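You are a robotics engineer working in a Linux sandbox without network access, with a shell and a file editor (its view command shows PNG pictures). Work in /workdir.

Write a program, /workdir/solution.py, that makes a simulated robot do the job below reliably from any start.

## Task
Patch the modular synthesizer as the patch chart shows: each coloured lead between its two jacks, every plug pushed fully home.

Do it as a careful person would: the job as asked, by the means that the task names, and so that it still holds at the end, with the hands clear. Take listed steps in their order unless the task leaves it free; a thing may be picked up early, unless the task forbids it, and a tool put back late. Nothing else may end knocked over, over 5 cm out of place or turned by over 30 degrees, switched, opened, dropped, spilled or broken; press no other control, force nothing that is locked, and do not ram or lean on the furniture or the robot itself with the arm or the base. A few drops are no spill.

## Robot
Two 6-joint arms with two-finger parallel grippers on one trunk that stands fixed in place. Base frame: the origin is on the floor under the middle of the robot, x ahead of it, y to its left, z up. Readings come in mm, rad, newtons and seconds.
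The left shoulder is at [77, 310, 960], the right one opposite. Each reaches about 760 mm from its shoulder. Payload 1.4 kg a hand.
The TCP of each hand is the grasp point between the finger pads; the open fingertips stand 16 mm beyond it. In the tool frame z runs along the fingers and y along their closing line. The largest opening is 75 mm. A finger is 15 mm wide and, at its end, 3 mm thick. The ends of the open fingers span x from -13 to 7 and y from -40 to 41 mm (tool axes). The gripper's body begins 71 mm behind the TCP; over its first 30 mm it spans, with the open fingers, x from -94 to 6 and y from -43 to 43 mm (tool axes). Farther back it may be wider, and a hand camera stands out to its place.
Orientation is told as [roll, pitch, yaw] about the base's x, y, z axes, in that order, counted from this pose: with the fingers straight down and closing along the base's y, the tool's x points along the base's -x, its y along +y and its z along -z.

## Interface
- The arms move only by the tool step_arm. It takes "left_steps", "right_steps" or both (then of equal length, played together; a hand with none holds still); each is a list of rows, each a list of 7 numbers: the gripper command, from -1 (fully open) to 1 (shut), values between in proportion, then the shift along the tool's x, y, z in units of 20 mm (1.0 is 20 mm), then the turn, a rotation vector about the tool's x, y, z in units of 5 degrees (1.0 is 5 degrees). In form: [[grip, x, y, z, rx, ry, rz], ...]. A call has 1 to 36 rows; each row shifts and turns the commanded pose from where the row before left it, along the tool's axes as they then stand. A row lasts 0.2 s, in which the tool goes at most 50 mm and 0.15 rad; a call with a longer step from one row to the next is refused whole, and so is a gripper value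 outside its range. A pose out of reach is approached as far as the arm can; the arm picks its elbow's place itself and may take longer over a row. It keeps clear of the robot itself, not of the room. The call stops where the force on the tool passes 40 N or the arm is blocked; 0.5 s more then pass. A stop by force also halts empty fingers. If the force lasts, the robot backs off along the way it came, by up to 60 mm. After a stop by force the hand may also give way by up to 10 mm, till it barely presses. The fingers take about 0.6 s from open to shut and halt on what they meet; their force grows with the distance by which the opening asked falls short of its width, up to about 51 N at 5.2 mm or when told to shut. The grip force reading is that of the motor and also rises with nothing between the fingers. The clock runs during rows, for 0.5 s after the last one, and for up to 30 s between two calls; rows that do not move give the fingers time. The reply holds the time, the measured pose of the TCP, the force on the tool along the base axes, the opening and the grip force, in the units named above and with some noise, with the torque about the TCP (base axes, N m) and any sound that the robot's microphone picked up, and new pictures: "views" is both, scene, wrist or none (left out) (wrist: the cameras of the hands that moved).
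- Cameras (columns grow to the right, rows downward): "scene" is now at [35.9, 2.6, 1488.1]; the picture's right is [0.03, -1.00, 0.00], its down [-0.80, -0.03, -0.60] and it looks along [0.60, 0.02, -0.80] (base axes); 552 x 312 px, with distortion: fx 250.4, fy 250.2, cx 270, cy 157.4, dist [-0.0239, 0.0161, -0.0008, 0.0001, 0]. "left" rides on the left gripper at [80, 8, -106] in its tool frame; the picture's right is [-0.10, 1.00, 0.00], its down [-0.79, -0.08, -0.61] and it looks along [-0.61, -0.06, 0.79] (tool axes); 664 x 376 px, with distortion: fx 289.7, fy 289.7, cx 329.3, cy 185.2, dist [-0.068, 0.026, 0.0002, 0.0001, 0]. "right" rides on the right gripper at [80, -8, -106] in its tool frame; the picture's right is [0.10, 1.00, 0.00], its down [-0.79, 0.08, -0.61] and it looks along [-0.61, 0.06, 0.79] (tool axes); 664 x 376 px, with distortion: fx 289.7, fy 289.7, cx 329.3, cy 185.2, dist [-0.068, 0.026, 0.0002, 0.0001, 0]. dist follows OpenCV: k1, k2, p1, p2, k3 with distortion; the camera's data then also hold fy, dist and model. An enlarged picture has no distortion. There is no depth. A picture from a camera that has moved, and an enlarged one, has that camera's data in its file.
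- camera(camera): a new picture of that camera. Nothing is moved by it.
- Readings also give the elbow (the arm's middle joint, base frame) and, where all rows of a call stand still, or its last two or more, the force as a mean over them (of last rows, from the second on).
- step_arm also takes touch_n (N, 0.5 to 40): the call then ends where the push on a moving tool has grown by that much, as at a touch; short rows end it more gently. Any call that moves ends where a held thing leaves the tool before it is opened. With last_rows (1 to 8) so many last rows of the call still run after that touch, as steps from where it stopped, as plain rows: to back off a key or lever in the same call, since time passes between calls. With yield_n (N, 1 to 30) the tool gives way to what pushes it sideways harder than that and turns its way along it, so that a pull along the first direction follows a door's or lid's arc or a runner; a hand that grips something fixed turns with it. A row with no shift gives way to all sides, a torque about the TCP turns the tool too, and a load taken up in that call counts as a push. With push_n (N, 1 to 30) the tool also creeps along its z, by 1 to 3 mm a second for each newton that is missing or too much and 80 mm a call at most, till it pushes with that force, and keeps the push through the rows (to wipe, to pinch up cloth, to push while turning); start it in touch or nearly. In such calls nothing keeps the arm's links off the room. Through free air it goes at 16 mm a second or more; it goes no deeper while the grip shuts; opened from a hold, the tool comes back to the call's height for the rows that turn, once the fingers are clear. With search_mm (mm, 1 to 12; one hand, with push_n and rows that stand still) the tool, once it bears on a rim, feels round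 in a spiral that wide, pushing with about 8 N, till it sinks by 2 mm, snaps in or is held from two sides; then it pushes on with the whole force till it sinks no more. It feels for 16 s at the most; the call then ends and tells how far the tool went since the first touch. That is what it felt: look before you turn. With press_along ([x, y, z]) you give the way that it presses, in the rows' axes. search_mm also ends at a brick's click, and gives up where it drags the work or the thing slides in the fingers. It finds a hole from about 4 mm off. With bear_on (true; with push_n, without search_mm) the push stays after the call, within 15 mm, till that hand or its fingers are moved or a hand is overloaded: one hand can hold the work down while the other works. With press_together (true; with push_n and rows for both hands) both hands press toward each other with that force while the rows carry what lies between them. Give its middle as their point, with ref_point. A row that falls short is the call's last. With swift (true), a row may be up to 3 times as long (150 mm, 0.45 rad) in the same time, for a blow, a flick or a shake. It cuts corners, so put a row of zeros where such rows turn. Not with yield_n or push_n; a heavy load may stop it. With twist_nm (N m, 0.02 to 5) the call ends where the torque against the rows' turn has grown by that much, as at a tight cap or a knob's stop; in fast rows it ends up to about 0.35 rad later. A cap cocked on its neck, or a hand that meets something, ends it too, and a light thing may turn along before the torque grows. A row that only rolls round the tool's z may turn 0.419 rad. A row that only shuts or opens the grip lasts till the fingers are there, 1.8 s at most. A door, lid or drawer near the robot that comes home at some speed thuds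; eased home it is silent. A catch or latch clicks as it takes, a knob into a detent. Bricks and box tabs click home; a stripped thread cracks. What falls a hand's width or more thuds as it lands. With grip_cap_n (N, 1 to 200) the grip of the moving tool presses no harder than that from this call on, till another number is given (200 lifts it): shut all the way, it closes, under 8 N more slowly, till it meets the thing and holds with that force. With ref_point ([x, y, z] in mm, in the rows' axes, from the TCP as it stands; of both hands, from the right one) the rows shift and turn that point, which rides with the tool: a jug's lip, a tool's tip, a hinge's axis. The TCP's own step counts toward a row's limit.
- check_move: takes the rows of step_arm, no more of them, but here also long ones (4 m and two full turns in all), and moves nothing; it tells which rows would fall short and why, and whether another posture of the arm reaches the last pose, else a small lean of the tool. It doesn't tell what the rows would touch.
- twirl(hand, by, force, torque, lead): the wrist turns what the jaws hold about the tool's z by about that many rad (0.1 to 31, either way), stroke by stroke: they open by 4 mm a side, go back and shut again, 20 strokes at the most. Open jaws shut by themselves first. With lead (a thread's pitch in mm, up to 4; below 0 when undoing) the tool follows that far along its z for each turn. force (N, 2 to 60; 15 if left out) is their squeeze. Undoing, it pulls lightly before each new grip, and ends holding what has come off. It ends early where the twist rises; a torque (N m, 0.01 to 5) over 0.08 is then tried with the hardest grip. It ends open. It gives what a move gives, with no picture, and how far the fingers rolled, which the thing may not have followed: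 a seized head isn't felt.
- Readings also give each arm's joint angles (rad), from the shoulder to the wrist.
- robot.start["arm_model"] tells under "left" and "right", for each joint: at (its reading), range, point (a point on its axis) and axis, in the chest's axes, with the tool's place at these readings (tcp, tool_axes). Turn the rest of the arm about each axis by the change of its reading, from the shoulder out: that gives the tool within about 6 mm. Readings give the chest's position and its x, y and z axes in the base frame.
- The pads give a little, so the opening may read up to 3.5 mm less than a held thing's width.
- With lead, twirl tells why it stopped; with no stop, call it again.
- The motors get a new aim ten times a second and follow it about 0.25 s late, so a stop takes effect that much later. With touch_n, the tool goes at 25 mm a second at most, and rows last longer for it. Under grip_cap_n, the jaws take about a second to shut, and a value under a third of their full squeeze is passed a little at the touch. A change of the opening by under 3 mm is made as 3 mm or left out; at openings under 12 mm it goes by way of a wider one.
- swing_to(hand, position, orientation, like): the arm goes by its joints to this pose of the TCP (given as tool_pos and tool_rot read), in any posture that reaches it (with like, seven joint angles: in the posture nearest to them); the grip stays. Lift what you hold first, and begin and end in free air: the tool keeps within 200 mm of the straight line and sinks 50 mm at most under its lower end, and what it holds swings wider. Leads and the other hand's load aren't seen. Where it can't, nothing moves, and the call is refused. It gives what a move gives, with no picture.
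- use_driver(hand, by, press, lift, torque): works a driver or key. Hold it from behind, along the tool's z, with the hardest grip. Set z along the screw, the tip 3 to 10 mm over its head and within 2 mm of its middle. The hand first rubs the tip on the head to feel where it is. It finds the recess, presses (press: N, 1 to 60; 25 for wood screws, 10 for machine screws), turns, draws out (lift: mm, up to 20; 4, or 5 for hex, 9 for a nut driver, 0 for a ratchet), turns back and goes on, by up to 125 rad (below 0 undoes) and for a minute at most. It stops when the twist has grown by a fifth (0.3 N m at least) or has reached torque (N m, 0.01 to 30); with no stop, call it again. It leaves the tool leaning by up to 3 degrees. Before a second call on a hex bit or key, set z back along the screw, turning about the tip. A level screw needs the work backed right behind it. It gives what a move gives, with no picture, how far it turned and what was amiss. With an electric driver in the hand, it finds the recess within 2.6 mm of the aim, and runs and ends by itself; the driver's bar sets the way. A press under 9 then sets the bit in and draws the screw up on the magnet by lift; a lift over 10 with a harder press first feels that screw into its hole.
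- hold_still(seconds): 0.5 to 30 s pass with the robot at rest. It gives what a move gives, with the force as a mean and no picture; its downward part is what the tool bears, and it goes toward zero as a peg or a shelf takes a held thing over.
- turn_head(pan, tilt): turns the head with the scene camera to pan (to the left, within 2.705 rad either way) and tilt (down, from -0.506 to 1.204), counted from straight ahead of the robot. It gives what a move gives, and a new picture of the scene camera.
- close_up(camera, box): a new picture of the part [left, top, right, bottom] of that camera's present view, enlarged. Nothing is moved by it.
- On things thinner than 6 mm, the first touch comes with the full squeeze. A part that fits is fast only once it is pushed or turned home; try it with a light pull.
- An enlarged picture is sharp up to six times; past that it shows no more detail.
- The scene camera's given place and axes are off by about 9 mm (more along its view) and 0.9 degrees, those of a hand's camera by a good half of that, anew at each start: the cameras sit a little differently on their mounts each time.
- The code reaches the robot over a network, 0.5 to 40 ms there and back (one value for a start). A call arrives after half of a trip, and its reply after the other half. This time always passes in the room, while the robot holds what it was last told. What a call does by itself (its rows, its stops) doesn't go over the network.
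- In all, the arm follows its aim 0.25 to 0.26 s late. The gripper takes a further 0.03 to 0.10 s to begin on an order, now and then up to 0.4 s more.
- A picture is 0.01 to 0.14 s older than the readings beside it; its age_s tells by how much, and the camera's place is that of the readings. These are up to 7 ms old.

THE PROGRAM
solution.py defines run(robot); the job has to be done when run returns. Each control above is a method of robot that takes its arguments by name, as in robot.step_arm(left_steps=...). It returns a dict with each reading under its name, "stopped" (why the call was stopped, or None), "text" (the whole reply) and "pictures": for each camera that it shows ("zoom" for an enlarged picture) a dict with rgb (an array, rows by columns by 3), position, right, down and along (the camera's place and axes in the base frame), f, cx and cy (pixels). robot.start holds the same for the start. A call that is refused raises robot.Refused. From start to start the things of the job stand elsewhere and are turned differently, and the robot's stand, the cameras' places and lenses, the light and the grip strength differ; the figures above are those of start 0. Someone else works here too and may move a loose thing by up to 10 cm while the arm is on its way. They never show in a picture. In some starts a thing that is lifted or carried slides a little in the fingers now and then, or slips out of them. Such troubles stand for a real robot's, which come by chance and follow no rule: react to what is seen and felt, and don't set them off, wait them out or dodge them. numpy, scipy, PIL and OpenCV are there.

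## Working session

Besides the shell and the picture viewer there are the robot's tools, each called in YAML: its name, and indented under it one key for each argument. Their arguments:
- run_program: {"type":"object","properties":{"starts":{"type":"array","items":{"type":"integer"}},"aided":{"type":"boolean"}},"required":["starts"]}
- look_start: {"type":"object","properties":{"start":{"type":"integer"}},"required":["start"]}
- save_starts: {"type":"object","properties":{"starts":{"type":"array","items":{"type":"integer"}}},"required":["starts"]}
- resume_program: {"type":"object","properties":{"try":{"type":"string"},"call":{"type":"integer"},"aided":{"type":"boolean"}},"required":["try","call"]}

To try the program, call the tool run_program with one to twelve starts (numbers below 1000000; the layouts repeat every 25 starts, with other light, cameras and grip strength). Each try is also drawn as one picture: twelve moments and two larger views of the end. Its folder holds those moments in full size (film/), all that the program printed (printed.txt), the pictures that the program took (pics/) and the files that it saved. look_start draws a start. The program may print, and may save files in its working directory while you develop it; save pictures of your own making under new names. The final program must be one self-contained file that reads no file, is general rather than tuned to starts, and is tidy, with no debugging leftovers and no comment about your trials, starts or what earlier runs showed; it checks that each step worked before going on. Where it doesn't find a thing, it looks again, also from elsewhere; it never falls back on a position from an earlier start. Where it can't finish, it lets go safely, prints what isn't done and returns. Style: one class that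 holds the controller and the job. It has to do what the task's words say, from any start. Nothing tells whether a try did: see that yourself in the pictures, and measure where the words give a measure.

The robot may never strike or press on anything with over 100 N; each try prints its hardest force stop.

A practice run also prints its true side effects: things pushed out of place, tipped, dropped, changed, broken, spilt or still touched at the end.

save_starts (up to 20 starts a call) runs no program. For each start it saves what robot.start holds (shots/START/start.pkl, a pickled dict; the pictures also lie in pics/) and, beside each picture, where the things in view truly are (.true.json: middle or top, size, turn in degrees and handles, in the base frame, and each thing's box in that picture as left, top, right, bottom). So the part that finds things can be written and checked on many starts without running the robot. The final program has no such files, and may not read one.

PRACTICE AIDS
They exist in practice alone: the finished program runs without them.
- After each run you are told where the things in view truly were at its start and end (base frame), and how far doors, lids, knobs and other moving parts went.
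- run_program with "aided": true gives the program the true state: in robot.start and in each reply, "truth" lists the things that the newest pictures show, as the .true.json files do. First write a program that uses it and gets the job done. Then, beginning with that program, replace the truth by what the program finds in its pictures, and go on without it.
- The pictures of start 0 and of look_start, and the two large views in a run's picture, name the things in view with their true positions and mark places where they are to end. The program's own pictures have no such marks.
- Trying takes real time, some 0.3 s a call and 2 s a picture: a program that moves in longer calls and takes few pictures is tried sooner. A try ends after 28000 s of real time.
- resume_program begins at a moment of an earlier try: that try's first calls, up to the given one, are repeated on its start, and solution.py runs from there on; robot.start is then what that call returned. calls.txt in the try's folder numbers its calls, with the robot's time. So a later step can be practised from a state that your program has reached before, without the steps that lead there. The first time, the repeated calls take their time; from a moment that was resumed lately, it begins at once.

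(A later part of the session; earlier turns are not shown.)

```bash
cd /workdir && ls && cat core.py
```

```text
an.py
ba.py
base.py
core.py
dev.py
e1.py
e10.py
e11.py
e12.py
e2.py
e3.py
e4.py
e5.py
e6.py
e7.py
e8.py
e9.py
lib.py
mk.py
mont.py
pics
reach.py
runs
sh.py
shots
solution.py
start0
t1.py
t2.py
t3.py
t4.py
v2.py
vis.py
import cv2
import numpy as np
from scipy.optimize import least_squares
from scipy.spatial.transform import Rotation

SIDE = {'left': 1, 'right': -1}
FINGERS_DOWN = np.diag([-1.0, 1.0, -1.0])
TIP = np.array([1.5, 0.0, 16.0])
MAX_STRETCH = 510.0

PITCH, JACK_Z, CASE_H, CASE_D = 33.0, 30.0, 68.0, 84.0
LIGHT = np.array([1, 1, 0, 0, 0, 1, 1, 0, 0, 0], bool)
JACK_Y = (4.5 - np.arange(10)) * PITCH


def turn(vector):
    return cv2.Rodrigues(np.array(vector, float))[0]


def turn_of(R):
    return Rotation.from_matrix(R).as_rotvec()


def pose(R=np.eye(3), p=(0, 0, 0)):
    T = np.eye(4)
    T[:3, :3], T[:3, 3] = R, p
    return T


def inv(T):
    return pose(T[:3, :3].T, -T[:3, :3].T @ T[:3, 3])


def apply(T, points):
    return np.asarray(points, float) @ T[:3, :3].T + T[:3, 3]


def nudge(T, x):
    return T @ pose(turn(x[:3]), x[3:6])


def shifted(T, by):
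    return pose(T[:3, :3], T[:3, 3] + by)


def attitude(heading, tilt, roll=0.0):
    """Tool axes: fingers leaning from the vertical toward a heading, then rolled (degrees)."""
    heading, tilt, roll = np.radians([heading, tilt, roll])
    return turn([0, 0, heading]) @ turn([0, -tilt, 0]) @ FINGERS_DOWN @ turn([0, 0, roll])


def tip_pose(R, point):
    return pose(R, point - R @ TIP)


def link_frames(q, side):
    steps = [((0, 0, 0), (0, 0, -side), q[0]), ((20, 0, 0), (0, 1, 0), q[1]),
             ((0, 0, 264), (0, 1, 0), q[2] - np.pi / 2), ((245, 0, 60), (0, 1, 0), q[3]),
             ((74, 0, 0), (0, 0, side), q[4] - np.pi / 2), ((0, 0, 0), (-side, 0, 0), q[5])]
    T, frames, axes = np.eye(4), [], []
    for offset, axis, angle in steps:
        T = T @ pose(turn(np.multiply(axis, angle)), offset)
        frames.append(T)
        axes.append(T[:3, :3] @ axis)
    return frames, axes


def forward(q, side):
    return link_frames(q, side)[0][5] @ pose([[0, 0, 1], [0, 1, 0], [-1, 0, 0]], (166.3, 0, -44.4))


def gravity_torques(q, side):
    frames, axes = link_frames(q, side)
    masses = [(1, 1.5, (0, 0, 132)), (2, 1.0, (122, 0, 30)), (3, 0.8, (60, 0, 20)), (5, 0.9, (76, 0, 0))]
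    torque = np.zeros(6)
    for link, mass, centre in masses:
        centre = apply(frames[link], centre)
        for j in range(link + 1):
            arm = centre - frames[j][:3, 3]
            torque[j] += mass * 9.81e-3 * (axes[j][1] * arm[0] - axes[j][0] * arm[1])
    return torque


def inverse(T, side):
    """Joint angles and shoulder-to-wrist distance for one or many tool poses in the arm's frame."""
    R = T[..., :3, :3]
    w = T[..., :3, 3] + R @ np.array([-44.4, 0, -166.3])
    a = np.arctan2(w[..., 1], w[..., 0])
    c, s, z = np.cos(a), np.sin(a), R[..., 2]
    pitch = np.arctan2(-z[..., 2], z[..., 0] * c + z[..., 1] * s)
    r = np.hypot(w[..., 0], w[..., 1]) - 20 - 74 * np.cos(pitch)
    h = w[..., 2] + 74 * np.sin(pitch)
    stretch, upper, fore = np.hypot(r, h), 264, np.hypot(245, 60)
    bend = np.arccos(np.clip((np.minimum(stretch, 514) ** 2 - upper ** 2 - fore ** 2) / (2 * upper * fore), -1, 1))
    q1 = np.arctan2(r, h) - np.arctan2(fore * np.sin(bend), upper + fore * np.cos(bend))
    q2 = bend + np.arctan2(60, 245)
    q4 = np.pi / 2 + side * np.arcsin(np.clip(z[..., 1] * c - z[..., 0] * s, -1, 1))
    x0 = -np.stack([c * np.sin(pitch), s * np.sin(pitch), np.cos(pitch)], -1)
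    q5 = -side * np.arctan2((np.cross(x0, R[..., 0]) * z).sum(-1), (x0 * R[..., 0]).sum(-1))
    return np.stack([-side * a, q1, q2, pitch + np.pi / 2 - q1 - q2, q4, q5], -1), stretch


def camera_pose(picture):
    axes = np.array([picture['right'], picture['down'], picture['along']]).T
    return pose(Rotation.from_matrix(axes).as_matrix(), picture['position'])


def project(picture, P):
    """Pixels of points given in the camera's frame."""
    P = np.asarray(P, float)
    z = np.maximum(P[..., 2], 1e-3)
    x, y = P[..., 0] / z, P[..., 1] / z
    if 'dist' in picture:
        k1, k2, p1, p2, k3 = picture['dist']
        r2 = np.minimum(x * x + y * y, 4.0)
        g = 1 + r2 * (k1 + r2 * (k2 + r2 * k3))
        x, y = x * g + 2 * p1 * x * y + p2 * (r2 + 2 * x * x), y * g + p1 * (r2 + 2 * y * y) + 2 * p2 * x * y
    return np.stack([x * picture['f'] + picture['cx'], y * picture.get('fy', picture['f']) + picture['cy']], -1)


def sample(image, uv, fill=np.nan):
    uv = np.clip(uv, -1e4, 1e4).astype(np.float32)
    out = cv2.remap(image, uv.reshape(-1, uv.shape[-2], 2), None, cv2.INTER_LINEAR,
                    borderMode=cv2.BORDER_CONSTANT, borderValue=(fill,) * 4)
    return out.reshape(uv.shape[:-1] + image.shape[2:])


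def brightness(picture):
    if 'grey' not in picture:
        picture['grey'] = cv2.GaussianBlur(np.log(picture['rgb'].astype(np.float32).mean(2) + 20), (0, 0), 0.8)
    return picture['grey']


def synth_edges():
    """Rows of point, tangent, way to the brighter side, and whether that side is known."""
    rows = []
    for i in np.flatnonzero(LIGHT[:-1] != LIGHT[1:]):
        y, bright = JACK_Y[i] - PITCH / 2, 1 if LIGHT[i] else -1
        rows += [(0, y, z, 0, 0, 1, 0, bright, 0, 1) for z in np.arange(4, 66, 3)]
        rows += [(x, y, CASE_H, 1, 0, 0, 0, bright, 0, 1) for x in np.arange(4, 82, 4)]
    for y, light in zip(JACK_Y, LIGHT):
        for a in np.linspace(0, 2 * np.pi, 8 if light else 16, endpoint=False):
            c, s = np.cos(a), np.sin(a)
            if light:
                rows.append((-0.6, y + 2.2 * c, JACK_Z + 2.2 * s, 0, -s, c, 0, c, s, 1))
            else:
                rows.append((0, y + 7.75 * c, JACK_Z + 7.75 * s, 0, -s, c, 0, -c, -s, 1))
        for d in (-11, 0, 11):
            rows.append((0, y + d, CASE_H, 0, 1, 0, 0, 0, 1, 0))
            if light:
                rows.append((CASE_D, y + d, CASE_H, 0, 1, 0, -1, 0, 0, 0))
    return np.array(rows, float)


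SYNTH_EDGES = synth_edges()


def find_edges(picture, image, T, edges, reach, least):
    """Look across each model edge for the nearest strong step in the image."""
    uv, ahead, aside = (project(picture, apply(T, edges[:, :3] + 0.2 * d)) for d in (0, edges[:, 3:6], edges[:, 6:9]))
    normal = (ahead - uv)[:, ::-1] * [1, -1]
    normal /= np.linalg.norm(normal, axis=1)[:, None] + 1e-9
    normal *= np.where((normal * (aside - uv)).sum(1) < 0, -1, 1)[:, None]
    k = np.arange(-np.ceil(reach) - 1, np.ceil(reach) + 1.1, 0.5)
    line = uv[:, None] + k[:, None] * normal[:, None]
    profile = sum(sample(image, line + d * normal[:, None, ::-1] * [1, -1]) for d in (-1, 0, 1)) / 3
    slope, k = np.nan_to_num(profile[:, 4:] - profile[:, :-4]), k[3:-3]
    slope = np.where(edges[:, 9:] > 0, slope, np.abs(slope))
    before, here, after = slope[:, :-2], slope[:, 1:-1], slope[:, 2:]
    peaks = np.where((here >= before) & (here > after), here, 0)
    best = np.arange(len(edges)), (peaks * np.exp(-0.5 * (k / reach) ** 2)).argmax(1)
    offset = k[best[1]] + 0.25 * (before - after)[best] / np.minimum((before - 2 * here + after)[best], -1e-6)
    return peaks[best] > least, normal, uv + offset[:, None] * normal


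def track_synth(picture, T, reaches=(5, 3, 2, 1.2, 1)):
    """Refine the synth's pose in the camera; also gives how many edge points agree, and their share."""
    start, eye, edges = T, inv(T)[:3, 3], SYNTH_EDGES
    if eye[2] < CASE_H + 12:
        edges = edges[edges[:, 0] < 1]
    if eye[0] > -15:
        edges = edges[edges[:, 2] >= CASE_H]
    uv = project(picture, apply(T, edges[:, :3]))
    edges = edges[((uv > 2) & (uv < np.array(picture['rgb'].shape[1::-1]) - 3)).all(1)]
    if len(edges) < 30:
        return T, 0, 0.0
    scale = picture['f'] / np.median(apply(T, edges[:, :3])[:, 2])
    for reach in reaches:
        seen, normal, found = find_edges(picture, brightness(picture), T, edges, max(reach * scale, 2), 0.05)

        def misfit(x):
            return ((project(picture, apply(nudge(T, x), edges[seen, :3])) - found[seen]) * normal[seen]).sum(1)

        def cost(x):
            D = inv(start) @ nudge(T, x)
            return np.r_[misfit(x) / max(0.3, 0.25 * reach * scale), turn_of(D[:3, :3]) / 0.03, D[:3, 3] / 10]

        x = least_squares(cost, np.zeros(6), loss='cauchy', x_scale=[0.005] * 3 + [1] * 3, ftol=1e-5).x
        agree = int((np.abs(misfit(x)) < max(0.7, 0.3 * scale)).sum())
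        T = nudge(T, x)
    return T, agree, agree / len(edges)


def detail(image, size):
    return image - 0.7 * cv2.GaussianBlur(image, (0, 0), size)


def search_panel(picture, T, span=70):
    """Slide the front panel's pattern over the picture to get the synth's rough pose in the camera."""
    def grid(margin):
        y, z = np.meshgrid(164 + margin - np.arange(0, 330 + 2 * margin, 2),
                           CASE_H - 1 + margin - np.arange(0, CASE_H + 2 * margin, 2))
        return np.stack([0 * y, y, z], -1)

    _, y, z = np.moveaxis(grid(0), -1, 0)
    module = ((165 - y) // PITCH).astype(int)
    radius = np.hypot(y - JACK_Y[module], z - JACK_Z)
    pattern = np.select([radius < 2.4, radius < 7.75, LIGHT[module], z > 43], [0, 1, 0.85, 0.25], 0)
    pattern = detail(cv2.GaussianBlur(pattern.astype(np.float32), (0, 0), 0.75), 6)
    image = cv2.GaussianBlur(brightness(picture), (0, 0), picture['f'] / max(T[2, 3], 100))
    points, best = grid(span), (-1, T)
    for roll in np.linspace(-0.15, 0.15, 7):
        for yaw in (-0.1, 0, 0.1):
            for depth in (-36, -24, -12, 0, 12, 24, 36):
                U = nudge(T, [roll, 0, yaw, depth, 0, 0])
                flat = sample(image, project(picture, apply(U, points)), float(image.mean()))
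                _, score, _, (a, b) = cv2.minMaxLoc(cv2.matchTemplate(detail(flat, 6), pattern, cv2.TM_CCOEFF_NORMED))
                if score > best[0]:
                    best = score, nudge(U, [0, 0, 0, 0, span - 2 * a, span - 2 * b])
    return best[1]


def search_top(picture, camera):
    """Places in the room, best first, where the picture shows the pattern of the synth's top."""
    y, x = np.meshgrid(163.5 - np.arange(0, 330, 3), CASE_D - 1.5 - np.arange(0, CASE_D, 3))
    module = ((165 - y) // PITCH).astype(int)
    knob = np.hypot(y - JACK_Y[module], x - 65) < 8
    pattern = cv2.GaussianBlur(np.where(knob, 1 - LIGHT[module], LIGHT[module]).astype(np.float32), (0, 0), 1)
    y, x = np.meshgrid(598.5 - np.arange(0, 1200, 3), 758.5 - np.arange(0, 510, 3))
    image, found = brightness(picture), []
    for height in (710, 750, 790):
        for yaw in np.radians(np.arange(-30, 31, 3)):
            U = pose(turn([0, 0, yaw]), (0, 0, height))
            points = apply(inv(camera) @ U, np.stack([x, y, 0 * x + CASE_H], -1))
            flat = sample(image, project(picture, points), float(image.mean()))
            _, score, _, (a, b) = cv2.minMaxLoc(cv2.matchTemplate(flat, pattern, cv2.TM_CCOEFF_NORMED))
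            found.append((score, U @ pose(p=(760 - 3 * b - CASE_D, 600 - 3 * a - 165, 0))))
    return [T for _, T in sorted(found, key=lambda item: -item[0])]


def find_fingertip(picture, expected):
    """Pixel of the dark, pointed fingertip near a point given in the camera's frame."""
    image, mm = brightness(picture), picture['f'] / expected[2]
    u, v = project(picture, expected)
    half = int(9 * mm)
    a, b = np.meshgrid(*[np.arange(-half, half + 1) / mm] * 2)
    inside = (b > 0) & (np.abs(a) < 1.2 + 0.15 * b)
    outside = (b < 0) | (np.abs(a) > 2.5 + 0.7 * b)
    near = np.hypot(a, b) < 9
    kernel = (outside & near) / (outside & near).sum() - (inside & near) / (inside & near).sum()
    score = cv2.filter2D(image, -1, kernel.astype(np.float32), borderType=cv2.BORDER_REPLICATE)
    columns, rows = np.meshgrid(np.arange(image.shape[1]), np.arange(image.shape[0]))
    _, contrast, _, (u, v) = cv2.minMaxLoc(np.where(np.hypot(columns - u, rows - v) < 20 * mm, score, 0))
    window = np.hypot(columns - u, rows - v) < 5 * mm
    dark = window & (image < np.mean(np.percentile(image[window], [8, 70])))
    if contrast < 0.15 or not dark.any():
        return None
    top = np.percentile(rows[dark], 1)
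    return np.array([columns[dark & (rows < top + 0.8 * mm)].mean(), top])


def level(T):
    return pose(turn([0, 0, np.arctan2(-T[0, 1], T[1, 1])]), T[:3, 3])


class Patcher:
    ERROR_SIZES = np.r_[[0.03] * 3, [0.05] * 3, [0.002] * 3, [0.008] * 3, [12.0] * 3, [0.007] * 3, [1.0] * 3]

    def __init__(self, robot):
        self.robot = robot
        self.state = robot.start
        chest = pose(np.array(self.state['chest axes']).T, self.state['chest position'])
        self.base, self.limits, self.mount, self.views = {}, {}, {}, dict(self.state['pictures'])
        for hand in SIDE:
            model = self.state['arm_model'][hand]
            self.base[hand] = chest @ pose(p=(*model['point'][0][:2], model['point'][1][2]))
            self.limits[hand] = np.delete(model['range'], 2, 0).T + [[0.04], [-0.04]]
            self.mount[hand] = inv(self.reading(hand)) @ camera_pose(self.views[hand])
        self.command = {hand: self.reading(hand) for hand in SIDE}
        self.grip = {hand: -1.0 for hand in SIDE}
        self.errors = {hand: np.zeros(len(self.ERROR_SIZES)) for hand in SIDE}
        self.sightings = {hand: [] for hand in SIDE}
        self.synth = self.head = None

    # ---- arm model

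    def reading(self, hand):
        R = Rotation.from_euler('xyz', self.state[hand + '_tool_rot']).as_matrix()
        return pose(R @ FINGERS_DOWN, self.state[hand + '_tool_pos'])

    def joints(self, hand):
        return inverse(inv(self.base[hand]) @ self.reading(hand), SIDE[hand])[0]

    def modelled_tool(self, hand, q, torque, errors):
        return shifted(self.base[hand] @ forward(q + errors[:6] + errors[6:12] * torque, SIDE[hand]), errors[12:15])

    def true_pose(self, hand, T=None):
        q = inverse(inv(self.base[hand]) @ (self.reading(hand) if T is None else T), SIDE[hand])[0]
        return self.modelled_tool(hand, q, gravity_torques(q, SIDE[hand]), self.errors[hand])

    def camera_in_tool(self, hand, errors=None):
        return nudge(self.mount[hand], (self.errors[hand] if errors is None else errors)[15:])

    def calibrate(self, hand, camera):
        """Fit the arm's joint offsets and sag to all camera poses that were measured against the synth."""
        q = self.joints(hand)
        self.sightings[hand].append((q, gravity_torques(q, SIDE[hand]), camera))

        def cost(u):
            errors, terms = u * self.ERROR_SIZES, [u]
            mount = inv(self.camera_in_tool(hand, errors))
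            for q, torque, seen in self.sightings[hand]:
                D = inv(self.modelled_tool(hand, q, torque, errors)) @ seen @ mount
                terms += [D[:3, 3] / 0.8, cv2.Rodrigues(D[:3, :3])[0].ravel() / 0.005]
            return np.concatenate(terms)

        fit = least_squares(cost, self.errors[hand] / self.ERROR_SIZES, max_nfev=4)
        self.errors[hand] = fit.x * self.ERROR_SIZES

    def solve(self, hand, T):
        """Joint readings that put the tool truly at the poses T, and whether the arm can take them."""
        errors = self.errors[hand]
        q, stretch = inverse(inv(shifted(self.base[hand], errors[12:15])) @ T, SIDE[hand])
        q = q - errors[:6]
        if q.ndim == 1:
            q = q - errors[6:12] * gravity_torques(q, SIDE[hand])
        low, high = self.limits[hand]
        return q, (stretch < MAX_STRETCH) & ((q > low) & (q < high)).all(-1) & (q[..., 2] > 0.4)

    def command_for(self, hand, T):
        q = np.clip(self.solve(hand, T)[0], *self.limits[hand])
        q[2] = max(q[2], 0.36)
        return self.base[hand] @ forward(q, SIDE[hand])

    # ---- motion

    def call(self, name, **arguments):
        reply = getattr(self.robot, name)(**arguments)
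        if 'left_tool_pos' in reply:
            self.state = reply
        return reply

    def aim(self, hand):
        return self.true_pose(hand, self.command[hand])

    def move(self, hand, *targets, step=25.0, rest=0, **options):
        """Go in straight lines through true poses; tells whether the whole way was made."""
        here, command, rows = self.aim(hand), self.command[hand], []
        for target in targets:
            swing, shift = turn_of(here[:3, :3].T @ target[:3, :3]), target[:3, 3] - here[:3, 3]
            count = max(1, int(np.ceil(max(np.linalg.norm(shift) / step, np.linalg.norm(swing) / 0.11))))
            for part in np.arange(1, count + 1) / count:
                following = self.command_for(hand, shifted(nudge(here, np.r_[swing * part, 0, 0, 0]), shift * part))
                rows += self.rows_between(hand, command, following)
                command = following
            here = target
        rows += [[self.grip[hand]] + [0.0] * 6] * rest
        return self.play(hand, rows, command, **options)

    def rows_between(self, hand, A, B):
        swing, shift = turn_of(A[:3, :3].T @ B[:3, :3]), B[:3, 3] - A[:3, 3]
        count = 1 + int(max(np.linalg.norm(shift) / 45, np.linalg.norm(swing) / 0.14))
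        return [[self.grip[hand], *map(float, (A[:3, :3] @ turn(swing * i / count)).T @ shift / count / 20),
                 *map(float, swing / count / np.radians(5))] for i in range(count)]

    def play(self, hand, rows, end, **options):
        for first in range(0, len(rows), 36):
            reply = self.call('step_arm', **{hand + '_steps': rows[first:first + 36]}, **options)
            if reply['stopped'] or 'out of reach' in reply['text']:
                self.command[hand] = self.reading(hand)
                return False
        self.command[hand] = end
        return True

    def jaws(self, hand, width, **options):
        self.grip[hand] = float(np.clip(1 - width / 37.5, -1, 1))
        self.play(hand, [[self.grip[hand]] + [0.0] * 6], self.command[hand], **options)
        return self.state[hand + '_gripper_width']

    def park(self, hand):
        self.move(hand, pose(attitude(0, 10), (280, 430 * SIDE[hand], 960)), step=35)

    # ---- seeing

    def snap(self, camera):
        self.views[camera] = self.call('camera', camera=camera)['pictures'][camera]
        return self.views[camera]

    def zoom(self, camera, points, margin=0):
        """An enlarged picture of points given in the camera's frame."""
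        view = self.views[camera]
        size = np.array(view['rgb'].shape[1::-1], float)
        uv = np.clip(project(view, points), 0, size)
        half = np.maximum((np.ptp(uv, axis=0) / 2 + margin) / size, 1 / 12).max().clip(0, 0.5) * size
        middle = np.clip((uv.min(0) + uv.max(0)) / 2, half, size - half)
        box = [float(value) for value in (*(middle - half), *(middle + half))]
        return self.call('close_up', camera=camera, box=box)['pictures']['zoom']

    def find_synth(self):
        corners = [(x, y, z) for x in (0, CASE_D) for y in (-200, 200) for z in (0, CASE_H)]
        for pan, tilt in ((0, 0.92), (0.3, 0.95), (-0.3, 0.95), (0, 0.75)):
            view = self.views['scene'] = self.call('turn_head', pan=pan, tilt=tilt)['pictures']['scene']
            camera = camera_pose(view)
            for guess in search_top(view, camera)[:6:2]:
                picture = self.zoom('scene', apply(inv(camera) @ guess, corners))
                T, count, share = track_synth(picture, search_panel(picture, inv(camera) @ guess, 40))
                if count > 170:
                    self.synth = level(camera @ T)
                    self.head = self.synth @ inv(T)
                    return True
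        return False

    def find_fingertips(self, hand):
        """Correct the hand camera's place on the hand by where it sees the open fingertips."""
        half = self.state[hand + '_gripper_width'] / 2 + 1.2
        tips = apply(inv(self.mount[hand]), [(7, -half, 16), (7, half, 16)])
        picture = self.zoom(hand, tips, 40)
        found = [find_fingertip(picture, tip) for tip in tips]
        if any(pixel is None for pixel in found):
            return False
        fit = least_squares(lambda x: (project(picture, tips - x) - found).ravel(), np.zeros(3))
        if np.abs(fit.fun).max() > 6 or np.linalg.norm(fit.x) > 25:
            return False
        self.mount[hand] = self.mount[hand] @ pose(p=fit.x)
        return True

    def sight_synth(self, hand, search=False):
        """Measure the hand camera's true pose against the synth."""
        picture = self.snap(hand)
        guess = inv(self.true_pose(hand) @ self.camera_in_tool(hand)) @ self.synth
        T, count, share = track_synth(picture, search_panel(picture, guess) if search else guess)
        if count < 100 or share < 0.55:
            return None if search else self.sight_synth(hand, True)
        return self.synth @ inv(T)
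```

```bash
cd /workdir && cat dev.py && cat an.py && cat mk.py && cat sh.py && cat v2.py && cat reach.py
```

```text
import pickle, time
class Logged:
    def __init__(s,robot): s._r=robot;s.start=robot.start;s.Refused=robot.Refused;s.log=[];s.p=None;s.tag=''
    def __getattr__(s,name):
        def f(**kw):
            r=getattr(s._r,name)(**kw)
            st=r if 'left_tool_pos' in r else s.p.state
            e=dict(n=N0+len(s.log)+1,name=name,kw=kw,tag=s.tag,text=r['text'],stopped=r['stopped'],truth=r.get('truth'),state={k:v for k,v in st.items() if k not in('pictures','truth','arm_model')})
            if r.get('pictures'):
                e['pictures']={c:{**{k:v for k,v in p.items() if k not in('rgb',)},'png':cv2.imencode('.png',p['rgb'])[1]} for c,p in r['pictures'].items()}
            e['vars']=pickle.dumps({k:v for k,v in s.p.__dict__.items() if k not in('robot','state','views') and not callable(v)})
            s.log.append(e)
            return r
        return f
def show(p,h,tag=''):
    T=inv(p.synth)@p.true_pose(h);C=inv(p.synth)@p.aim(h);s=p.state
    print(N0+len(p.robot.log),tag,h[0],'t',s['time'],'tip',apply(T,TIP).round(1),'lag',(T[:3,3]-C[:3,3]).round(1),'F',s[h+'_ft_force'],'w',s[h+'_gripper_width'],s[h+'_grasp_force'],s['stopped'] or '')
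def run(robot):
    np.set_printoptions(suppress=True,linewidth=200,precision=2)
    r=Logged(robot)
    if RESUME is None: p=r.p=Patcher(r)
    else:
        p=Patcher.__new__(Patcher);p.__dict__.update(pickle.loads(RESUME));p.robot=r;p.state=robot.start
        r.p=p;p.views={c:r.camera(camera=c)['pictures'][c] for c in ('scene','left','right')}
    r.p=p
    try: job(p)
    finally:
        pickle.dump(dict(start=robot.start,log=r.log,vars=pickle.dumps({k:v for k,v in p.__dict__.items() if k not in('robot','state','views') and not callable(v)})),open('log.pkl','wb'))

def W(p,hd,tilt,roll,x,y,z): return p.synth@tip_pose(attitude(hd,tilt,roll),np.array([x,y,z],float))
def look(p,other=None):
    p.zoom('scene',apply(inv(p.head)@p.synth,[(x,y,0) for x in (-140,310) for y in (-380,220)]))
    if other: p.snap(other)
def tipzoom(p,h,m=60): return p.zoom(h,apply(inv(p.mount[h]),[TIP]),m)
def truths(p):
    out=[e['truth'] for e in p.robot.log if e['truth']]
    return [t['things'] if isinstance(t,dict) else t for t in out]
def true_synth(p):
    sy=[a for t in truths(p) for a in t if a['name']=='modular synthesizer'][-1]
    R=turn([0,0,np.radians(sy['yaw']+90)]);S=pose(R,np.array(sy['centre'])+R@[-42,0,0]);S[2,3]=749
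    return S
def truth(p,colour):
    t=truths(p)[-1];S=true_synth(p)
    lead=[a for a in t if a['name'].startswith(colour)]
    out=[]
    if lead:
        C=apply(inv(S),lead[0]['corners']);print(colour,C.round(0).tolist())
        for a in t:
            m=apply(inv(S),a['centre'])
            if a['name']=='patch plug' and m[0]<200 or a['name']=='patch plug' and np.linalg.norm(C-m,axis=1).min()<30:
                print('  plug',m,'hd',(a['yaw'])%180-90,'tilt',a['tilt']);out.append((m,a['yaw']%180-90))
    return out
def settle(p,h,T,n=4,tol=.7):
    for i in range(n):
        err=T[:3,3]-p.true_pose(h)[:3,3]
        if np.linalg.norm(err)<tol: break
        p.move(h,shifted(p.aim(h),err*.8))
def fix(p,h):
    C=p.sight_synth(h)
    if C is None: print('no synth');return
    D=inv(p.true_pose(h))@C@inv(p.camera_in_tool(h));print('fix',D[:3,3],np.degrees(turn_of(D[:3,:3])))
    p.calibrate(h,C)
    D=inv(p.true_pose(h))@C@inv(p.camera_in_tool(h));print(' left',D[:3,3],np.degrees(turn_of(D[:3,:3])))
STIFF=np.array([80.,80,80,10,10,10])
def press(p,h,T,F,rest=1,n=1,**kw):
    q=p.solve(h,T)[0];fr,ax=link_frames(q,SIDE[h]);at=apply(forward(q,SIDE[h]),TIP+[-15,0,6])
    F=p.base[h][:3,:3].T@F
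    tau=np.array([a@np.cross(at-f[:3,3],F)/1000 for f,a in zip(fr,ax)])
    end=p.base[h]@forward(q+tau/STIFF,SIDE[h])
    rows=p.rows_between(h,p.command[h],end)+[[p.grip[h]]+[0.]*6]*rest
    return p.play(h,rows,end,**kw)
def extra(p):
    for l in p.state['text'].split('\n'):
        if not l.startswith(('left','right_','chest','head','time','right joints')): print('  >',l)
def pressed(p,h,T,F):
    q=p.solve(h,T)[0];fr,ax=link_frames(q,SIDE[h]);at=apply(forward(q,SIDE[h]),TIP+[-15,0,6])
    F=p.base[h][:3,:3].T@F
    tau=np.array([a@np.cross(at-f[:3,3],F)/1000 for f,a in zip(fr,ax)])
    return p.base[h]@forward(q+tau/STIFF,SIDE[h])
def ramp(p,h,T,Fs,rest=1,**kw):
    rows=[];c=p.command[h]
    for F in Fs:
        e=pressed(p,h,T,F);rows+=p.rows_between(h,c,e);c=e
    return p.play(h,rows+[[p.grip[h]]+[0.]*6]*rest,c,**kw)
def stroke(p,h,T,F,g,U,G,hold=3):
    n=int(np.ceil(max(np.linalg.norm(F)/4.5,np.linalg.norm(G)/4.5)))
    up=list(np.arange(1,n+1)/n);down=list(np.arange(n-1,-1,-1)/n)
    a=[0]+up+[1]*hold+down+[0];b=up+[1]*(hold+2)+down
    kw={}
    for hand,P,V,s in ((h,T,F,a),(g,U,G,b)):
        c=p.command[hand];rows=[]
        for f in s:
            e=pressed(p,hand,P,V*f);r=p.rows_between(hand,c,e);assert len(r)==1,r;rows+=r;c=e
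        kw[hand+'_steps']=rows;p.command[hand]=c
    r=p.call('step_arm',**kw)
    if r['stopped'] or 'out of reach' in r['text']:
        for hand in SIDE: p.command[hand]=p.reading(hand)
        return False
    return True
import pickle,glob,sys,time
exec(open('/workdir/core.py').read())
from mont import mont
np.set_printoptions(suppress=True,linewidth=200,precision=2)
def load(d):
    if not d.startswith('runs'): d=sorted(glob.glob(f'/workdir/runs/*{d}*'))[-1]
    return pickle.load(open(d+'/log.pkl','rb'))
def pic(e):
    p=dict(list(e['pictures'].values())[0]);p['rgb']=cv2.imdecode(p['png'],1);return p
def ctl(L,e):
    p=Patcher.__new__(Patcher);p.__dict__.update(pickle.loads(e['vars']));p.state=e['state'];p.views=dict(L['start'].get('pictures',{}));return p
def bgr(p,label=None):
    im=p['rgb'][...,::-1].copy()
    if label: cv2.putText(im,str(label),(4,14),0,.5,(0,255,255),1)
    return im
def dots(im,uv,col=(0,255,0),r=1):
    for u in np.reshape(uv,(-1,2)):
        if np.abs(u).max()<1e4: cv2.circle(im,(int(round(u[0])),int(round(u[1]))),r,col,-1)
    return im
def sheet(L,ns=None,cols=3,scale=1,flip=True):
    ims=[]
    for e in L['log']:
        if 'pictures' in e and (ns is None or e['n'] in ns):
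            p=pic(e)
            if flip and e['kw'].get('camera') in('left','right'): p['rgb']=p['rgb'][::-1,::-1]
            ims.append(bgr(p,f"{e['n']} {e['tag']}"))
    mont(ims,'/tmp/m.png',cols,scale)
import sys,pickle,glob
# python3 mk.py exp.py [run call]
src=open('core.py').read()+open('dev.py').read()+open(sys.argv[1]).read()
if len(sys.argv)>2:
    d=sorted(glob.glob(f'runs/*{sys.argv[2]}*'))[-1];L=pickle.load(open(d+'/log.pkl','rb'));n=int(sys.argv[3])
    nxt=[e for e in L['log'] if e['n']==n+1]
    src+='\nRESUME=%r\nN0=%d\n'%((nxt[0] if nxt else L)['vars'],n)
else: src+='\nRESUME=None\nN0=0\n'
open('solution.py','w').write(src)
exec(open('an.py').read())
# python3 sh.py run cols scale [ns...]
L=load(sys.argv[1]);ns=[int(a) for a in sys.argv[4:]] or None
sheet(L,ns,int(sys.argv[2]),float(sys.argv[3]))
HUES = {'red': 2, 'yellow': 46, 'green': 138, 'blue': 218}


def colours(picture):
    """Hue in degrees, chroma and value, after balancing on the picture's grey parts."""
    if 'hue' not in picture:
        rgb = cv2.GaussianBlur(picture['rgb'].astype(np.float32), (0, 0), 0.6)
        lit = rgb[(rgb.max(2) > 50) & (rgb.max(2) < 240)]
        tint = lit / lit.mean(1, keepdims=True)
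        white = np.median(tint, 0)
        for _ in range(2):
            spread = np.abs(tint - white).max(1)
            white = np.median(tint[spread <= np.median(spread)], 0)
        hue, saturation, value = cv2.split(cv2.cvtColor(rgb / white, cv2.COLOR_RGB2HSV))
        picture['hue'] = hue, saturation * value, value
    return picture['hue']
from lib import *
np.set_printoptions(precision=2,suppress=True,linewidth=200)
def ikb(R,p,side):
    "batch analytic IK: R (n,3,3), p (n,3) -> q (n,6), stretch"
    W=p+R@np.array([-44.4,0,-166.3]);d=W-[60,300*side,960]
    a=np.arctan2(d[:,1],d[:,0]);er=np.stack([np.cos(a),np.sin(a),0*a],1);et=np.stack([-np.sin(a),np.cos(a),0*a],1)
    z=R[:,:,2];zr=(z*er).sum(1);zt=(z*et).sum(1);pit=np.arctan2(-z[:,2],zr)
    r=np.hypot(d[:,0],d[:,1])-20-74*np.cos(pit);h=d[:,2]+74*np.sin(pit);D=np.hypot(r,h)
    L1,L2,of=264,np.hypot(245,60),np.arctan2(60,245)
    c=(D*D-L1*L1-L2*L2)/(2*L1*L2);b=np.arccos(np.clip(c,-1,1))
    q2=np.arctan2(r,h)-np.arctan2(L2*np.sin(b),L1+L2*np.cos(b));q3=b+of
    q4=pit+np.pi/2-q2-q3;q5=np.pi/2+side*np.arcsin(np.clip(zt,-1,1))
    x0=-(er*np.sin(pit)[:,None]);x0[:,2]=-np.cos(pit)
    q6=-side*np.arctan2((np.cross(x0,R[:,:,0])*z).sum(1),(x0*R[:,:,0]).sum(1))
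    return np.stack([-side*a,q2,q3,q4,q5,q6],1),D
def cloud(w):
    P=[]
    for s,f in ((20,-18),(30,-25),(45,-37),(60,-52),(70,-72)):
        for x in (f,7):
            for y in (1,-1): P+=[(x,y*w/2,16-s),(x,y*(w/2+3+.33*s),16-s)]
    P+=[(x,y,z) for x in (-94,-60,-27,6) for y in (-43,0,43) for z in (-62,-90)]
    P+=[(-44+33*np.cos(a),33*np.sin(a),z) for a in np.arange(8)*np.pi/4 for z in (-120,-160,-200)]
    P+=[(x,0,-120) for x in (10,35,60)]
    P+=[(88+x,y,-117+z) for x,z in ((19,0),(-19,0),(0,19),(0,-19)) for y in (-22,22)]
    return np.array(P,float)
def clear(R,p,C,ys):
    P=np.einsum('nij,mj->nmi',R,C)+p[:,None]-[450,ys,749]
    def box(lo,hi):
        d=np.maximum(np.array(lo)-P,P-np.array(hi));return np.linalg.norm(np.maximum(d,0),axis=-1)+np.minimum(d.max(-1),0)
    fl=P[...,2].copy();fl[:,:16]+=15
    return np.minimum(np.minimum(box([-2,-177,-50],[86,177,70]),box([49,-160,0],[69,160,85])),fl).min(1)
if __name__=='__main__':
    d=pickle.load(open('shots/0/start.pkl','rb'))
    for h,sd in (('left',1),('right',-1)):
        K=Kin(d,h);q=np.array([.3,.5,1.2,.4,1.9,.7]);T=K.fk(q);print(ikb(T[None,:3,:3],T[None,:3,3],sd))
    rng=np.array([[-2.58,3.02],[-1.53,2.05],[.03,3.05],[-1.53,1.53],[.035,3.1],[-2.05,2.05]])
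    G=np.array([(y,t,r) for y in range(-90,91,10) for t in range(0,61,3) for r in range(-180,180,10)]);R=np.array([ori(*g) for g in G]);C=cloud(24)
    for y in (-200,-100,-50,-22):
      for x,u in ((578,(0,1,0)),(600,(1,0,0)),(620,(1,0,0)),(640,(1,0,0)),(660,(1,0,0)),(680,(1,0,0)),(705,(1,0,0))):
        p=np.array([x,y,751])-R@np.array([1,0,16]);q,D=ikb(R,p,-1)
        ok=(D<505)&((q>rng[:,0]+.1)&(q<rng[:,1]-.1)).all(1)
        cl=np.full(len(R),-99.);cl[ok]=clear(R[ok],p[ok],C,-20)
        inc=np.degrees(np.arcsin(abs(R[:,2,1])));ang=np.degrees(np.arccos(np.clip(abs(R[:,:,1]@u)/np.hypot(R[:,0,1],R[:,1,1]),0,1)))
        out=[]
        for mi,ma in ((10,60),(20,50),(30,45)):
            m=ok&(inc<mi)&(ang>ma)
            if m.any(): i=np.flatnonzero(m)[cl[m].argmax()];out.append(f'{G[i]} cl {cl[i]:.0f} inc {inc[i]:.0f} ang {ang[i]:.0f}')
            else: out.append('-')
        print(y,x,' | '.join(out))
```

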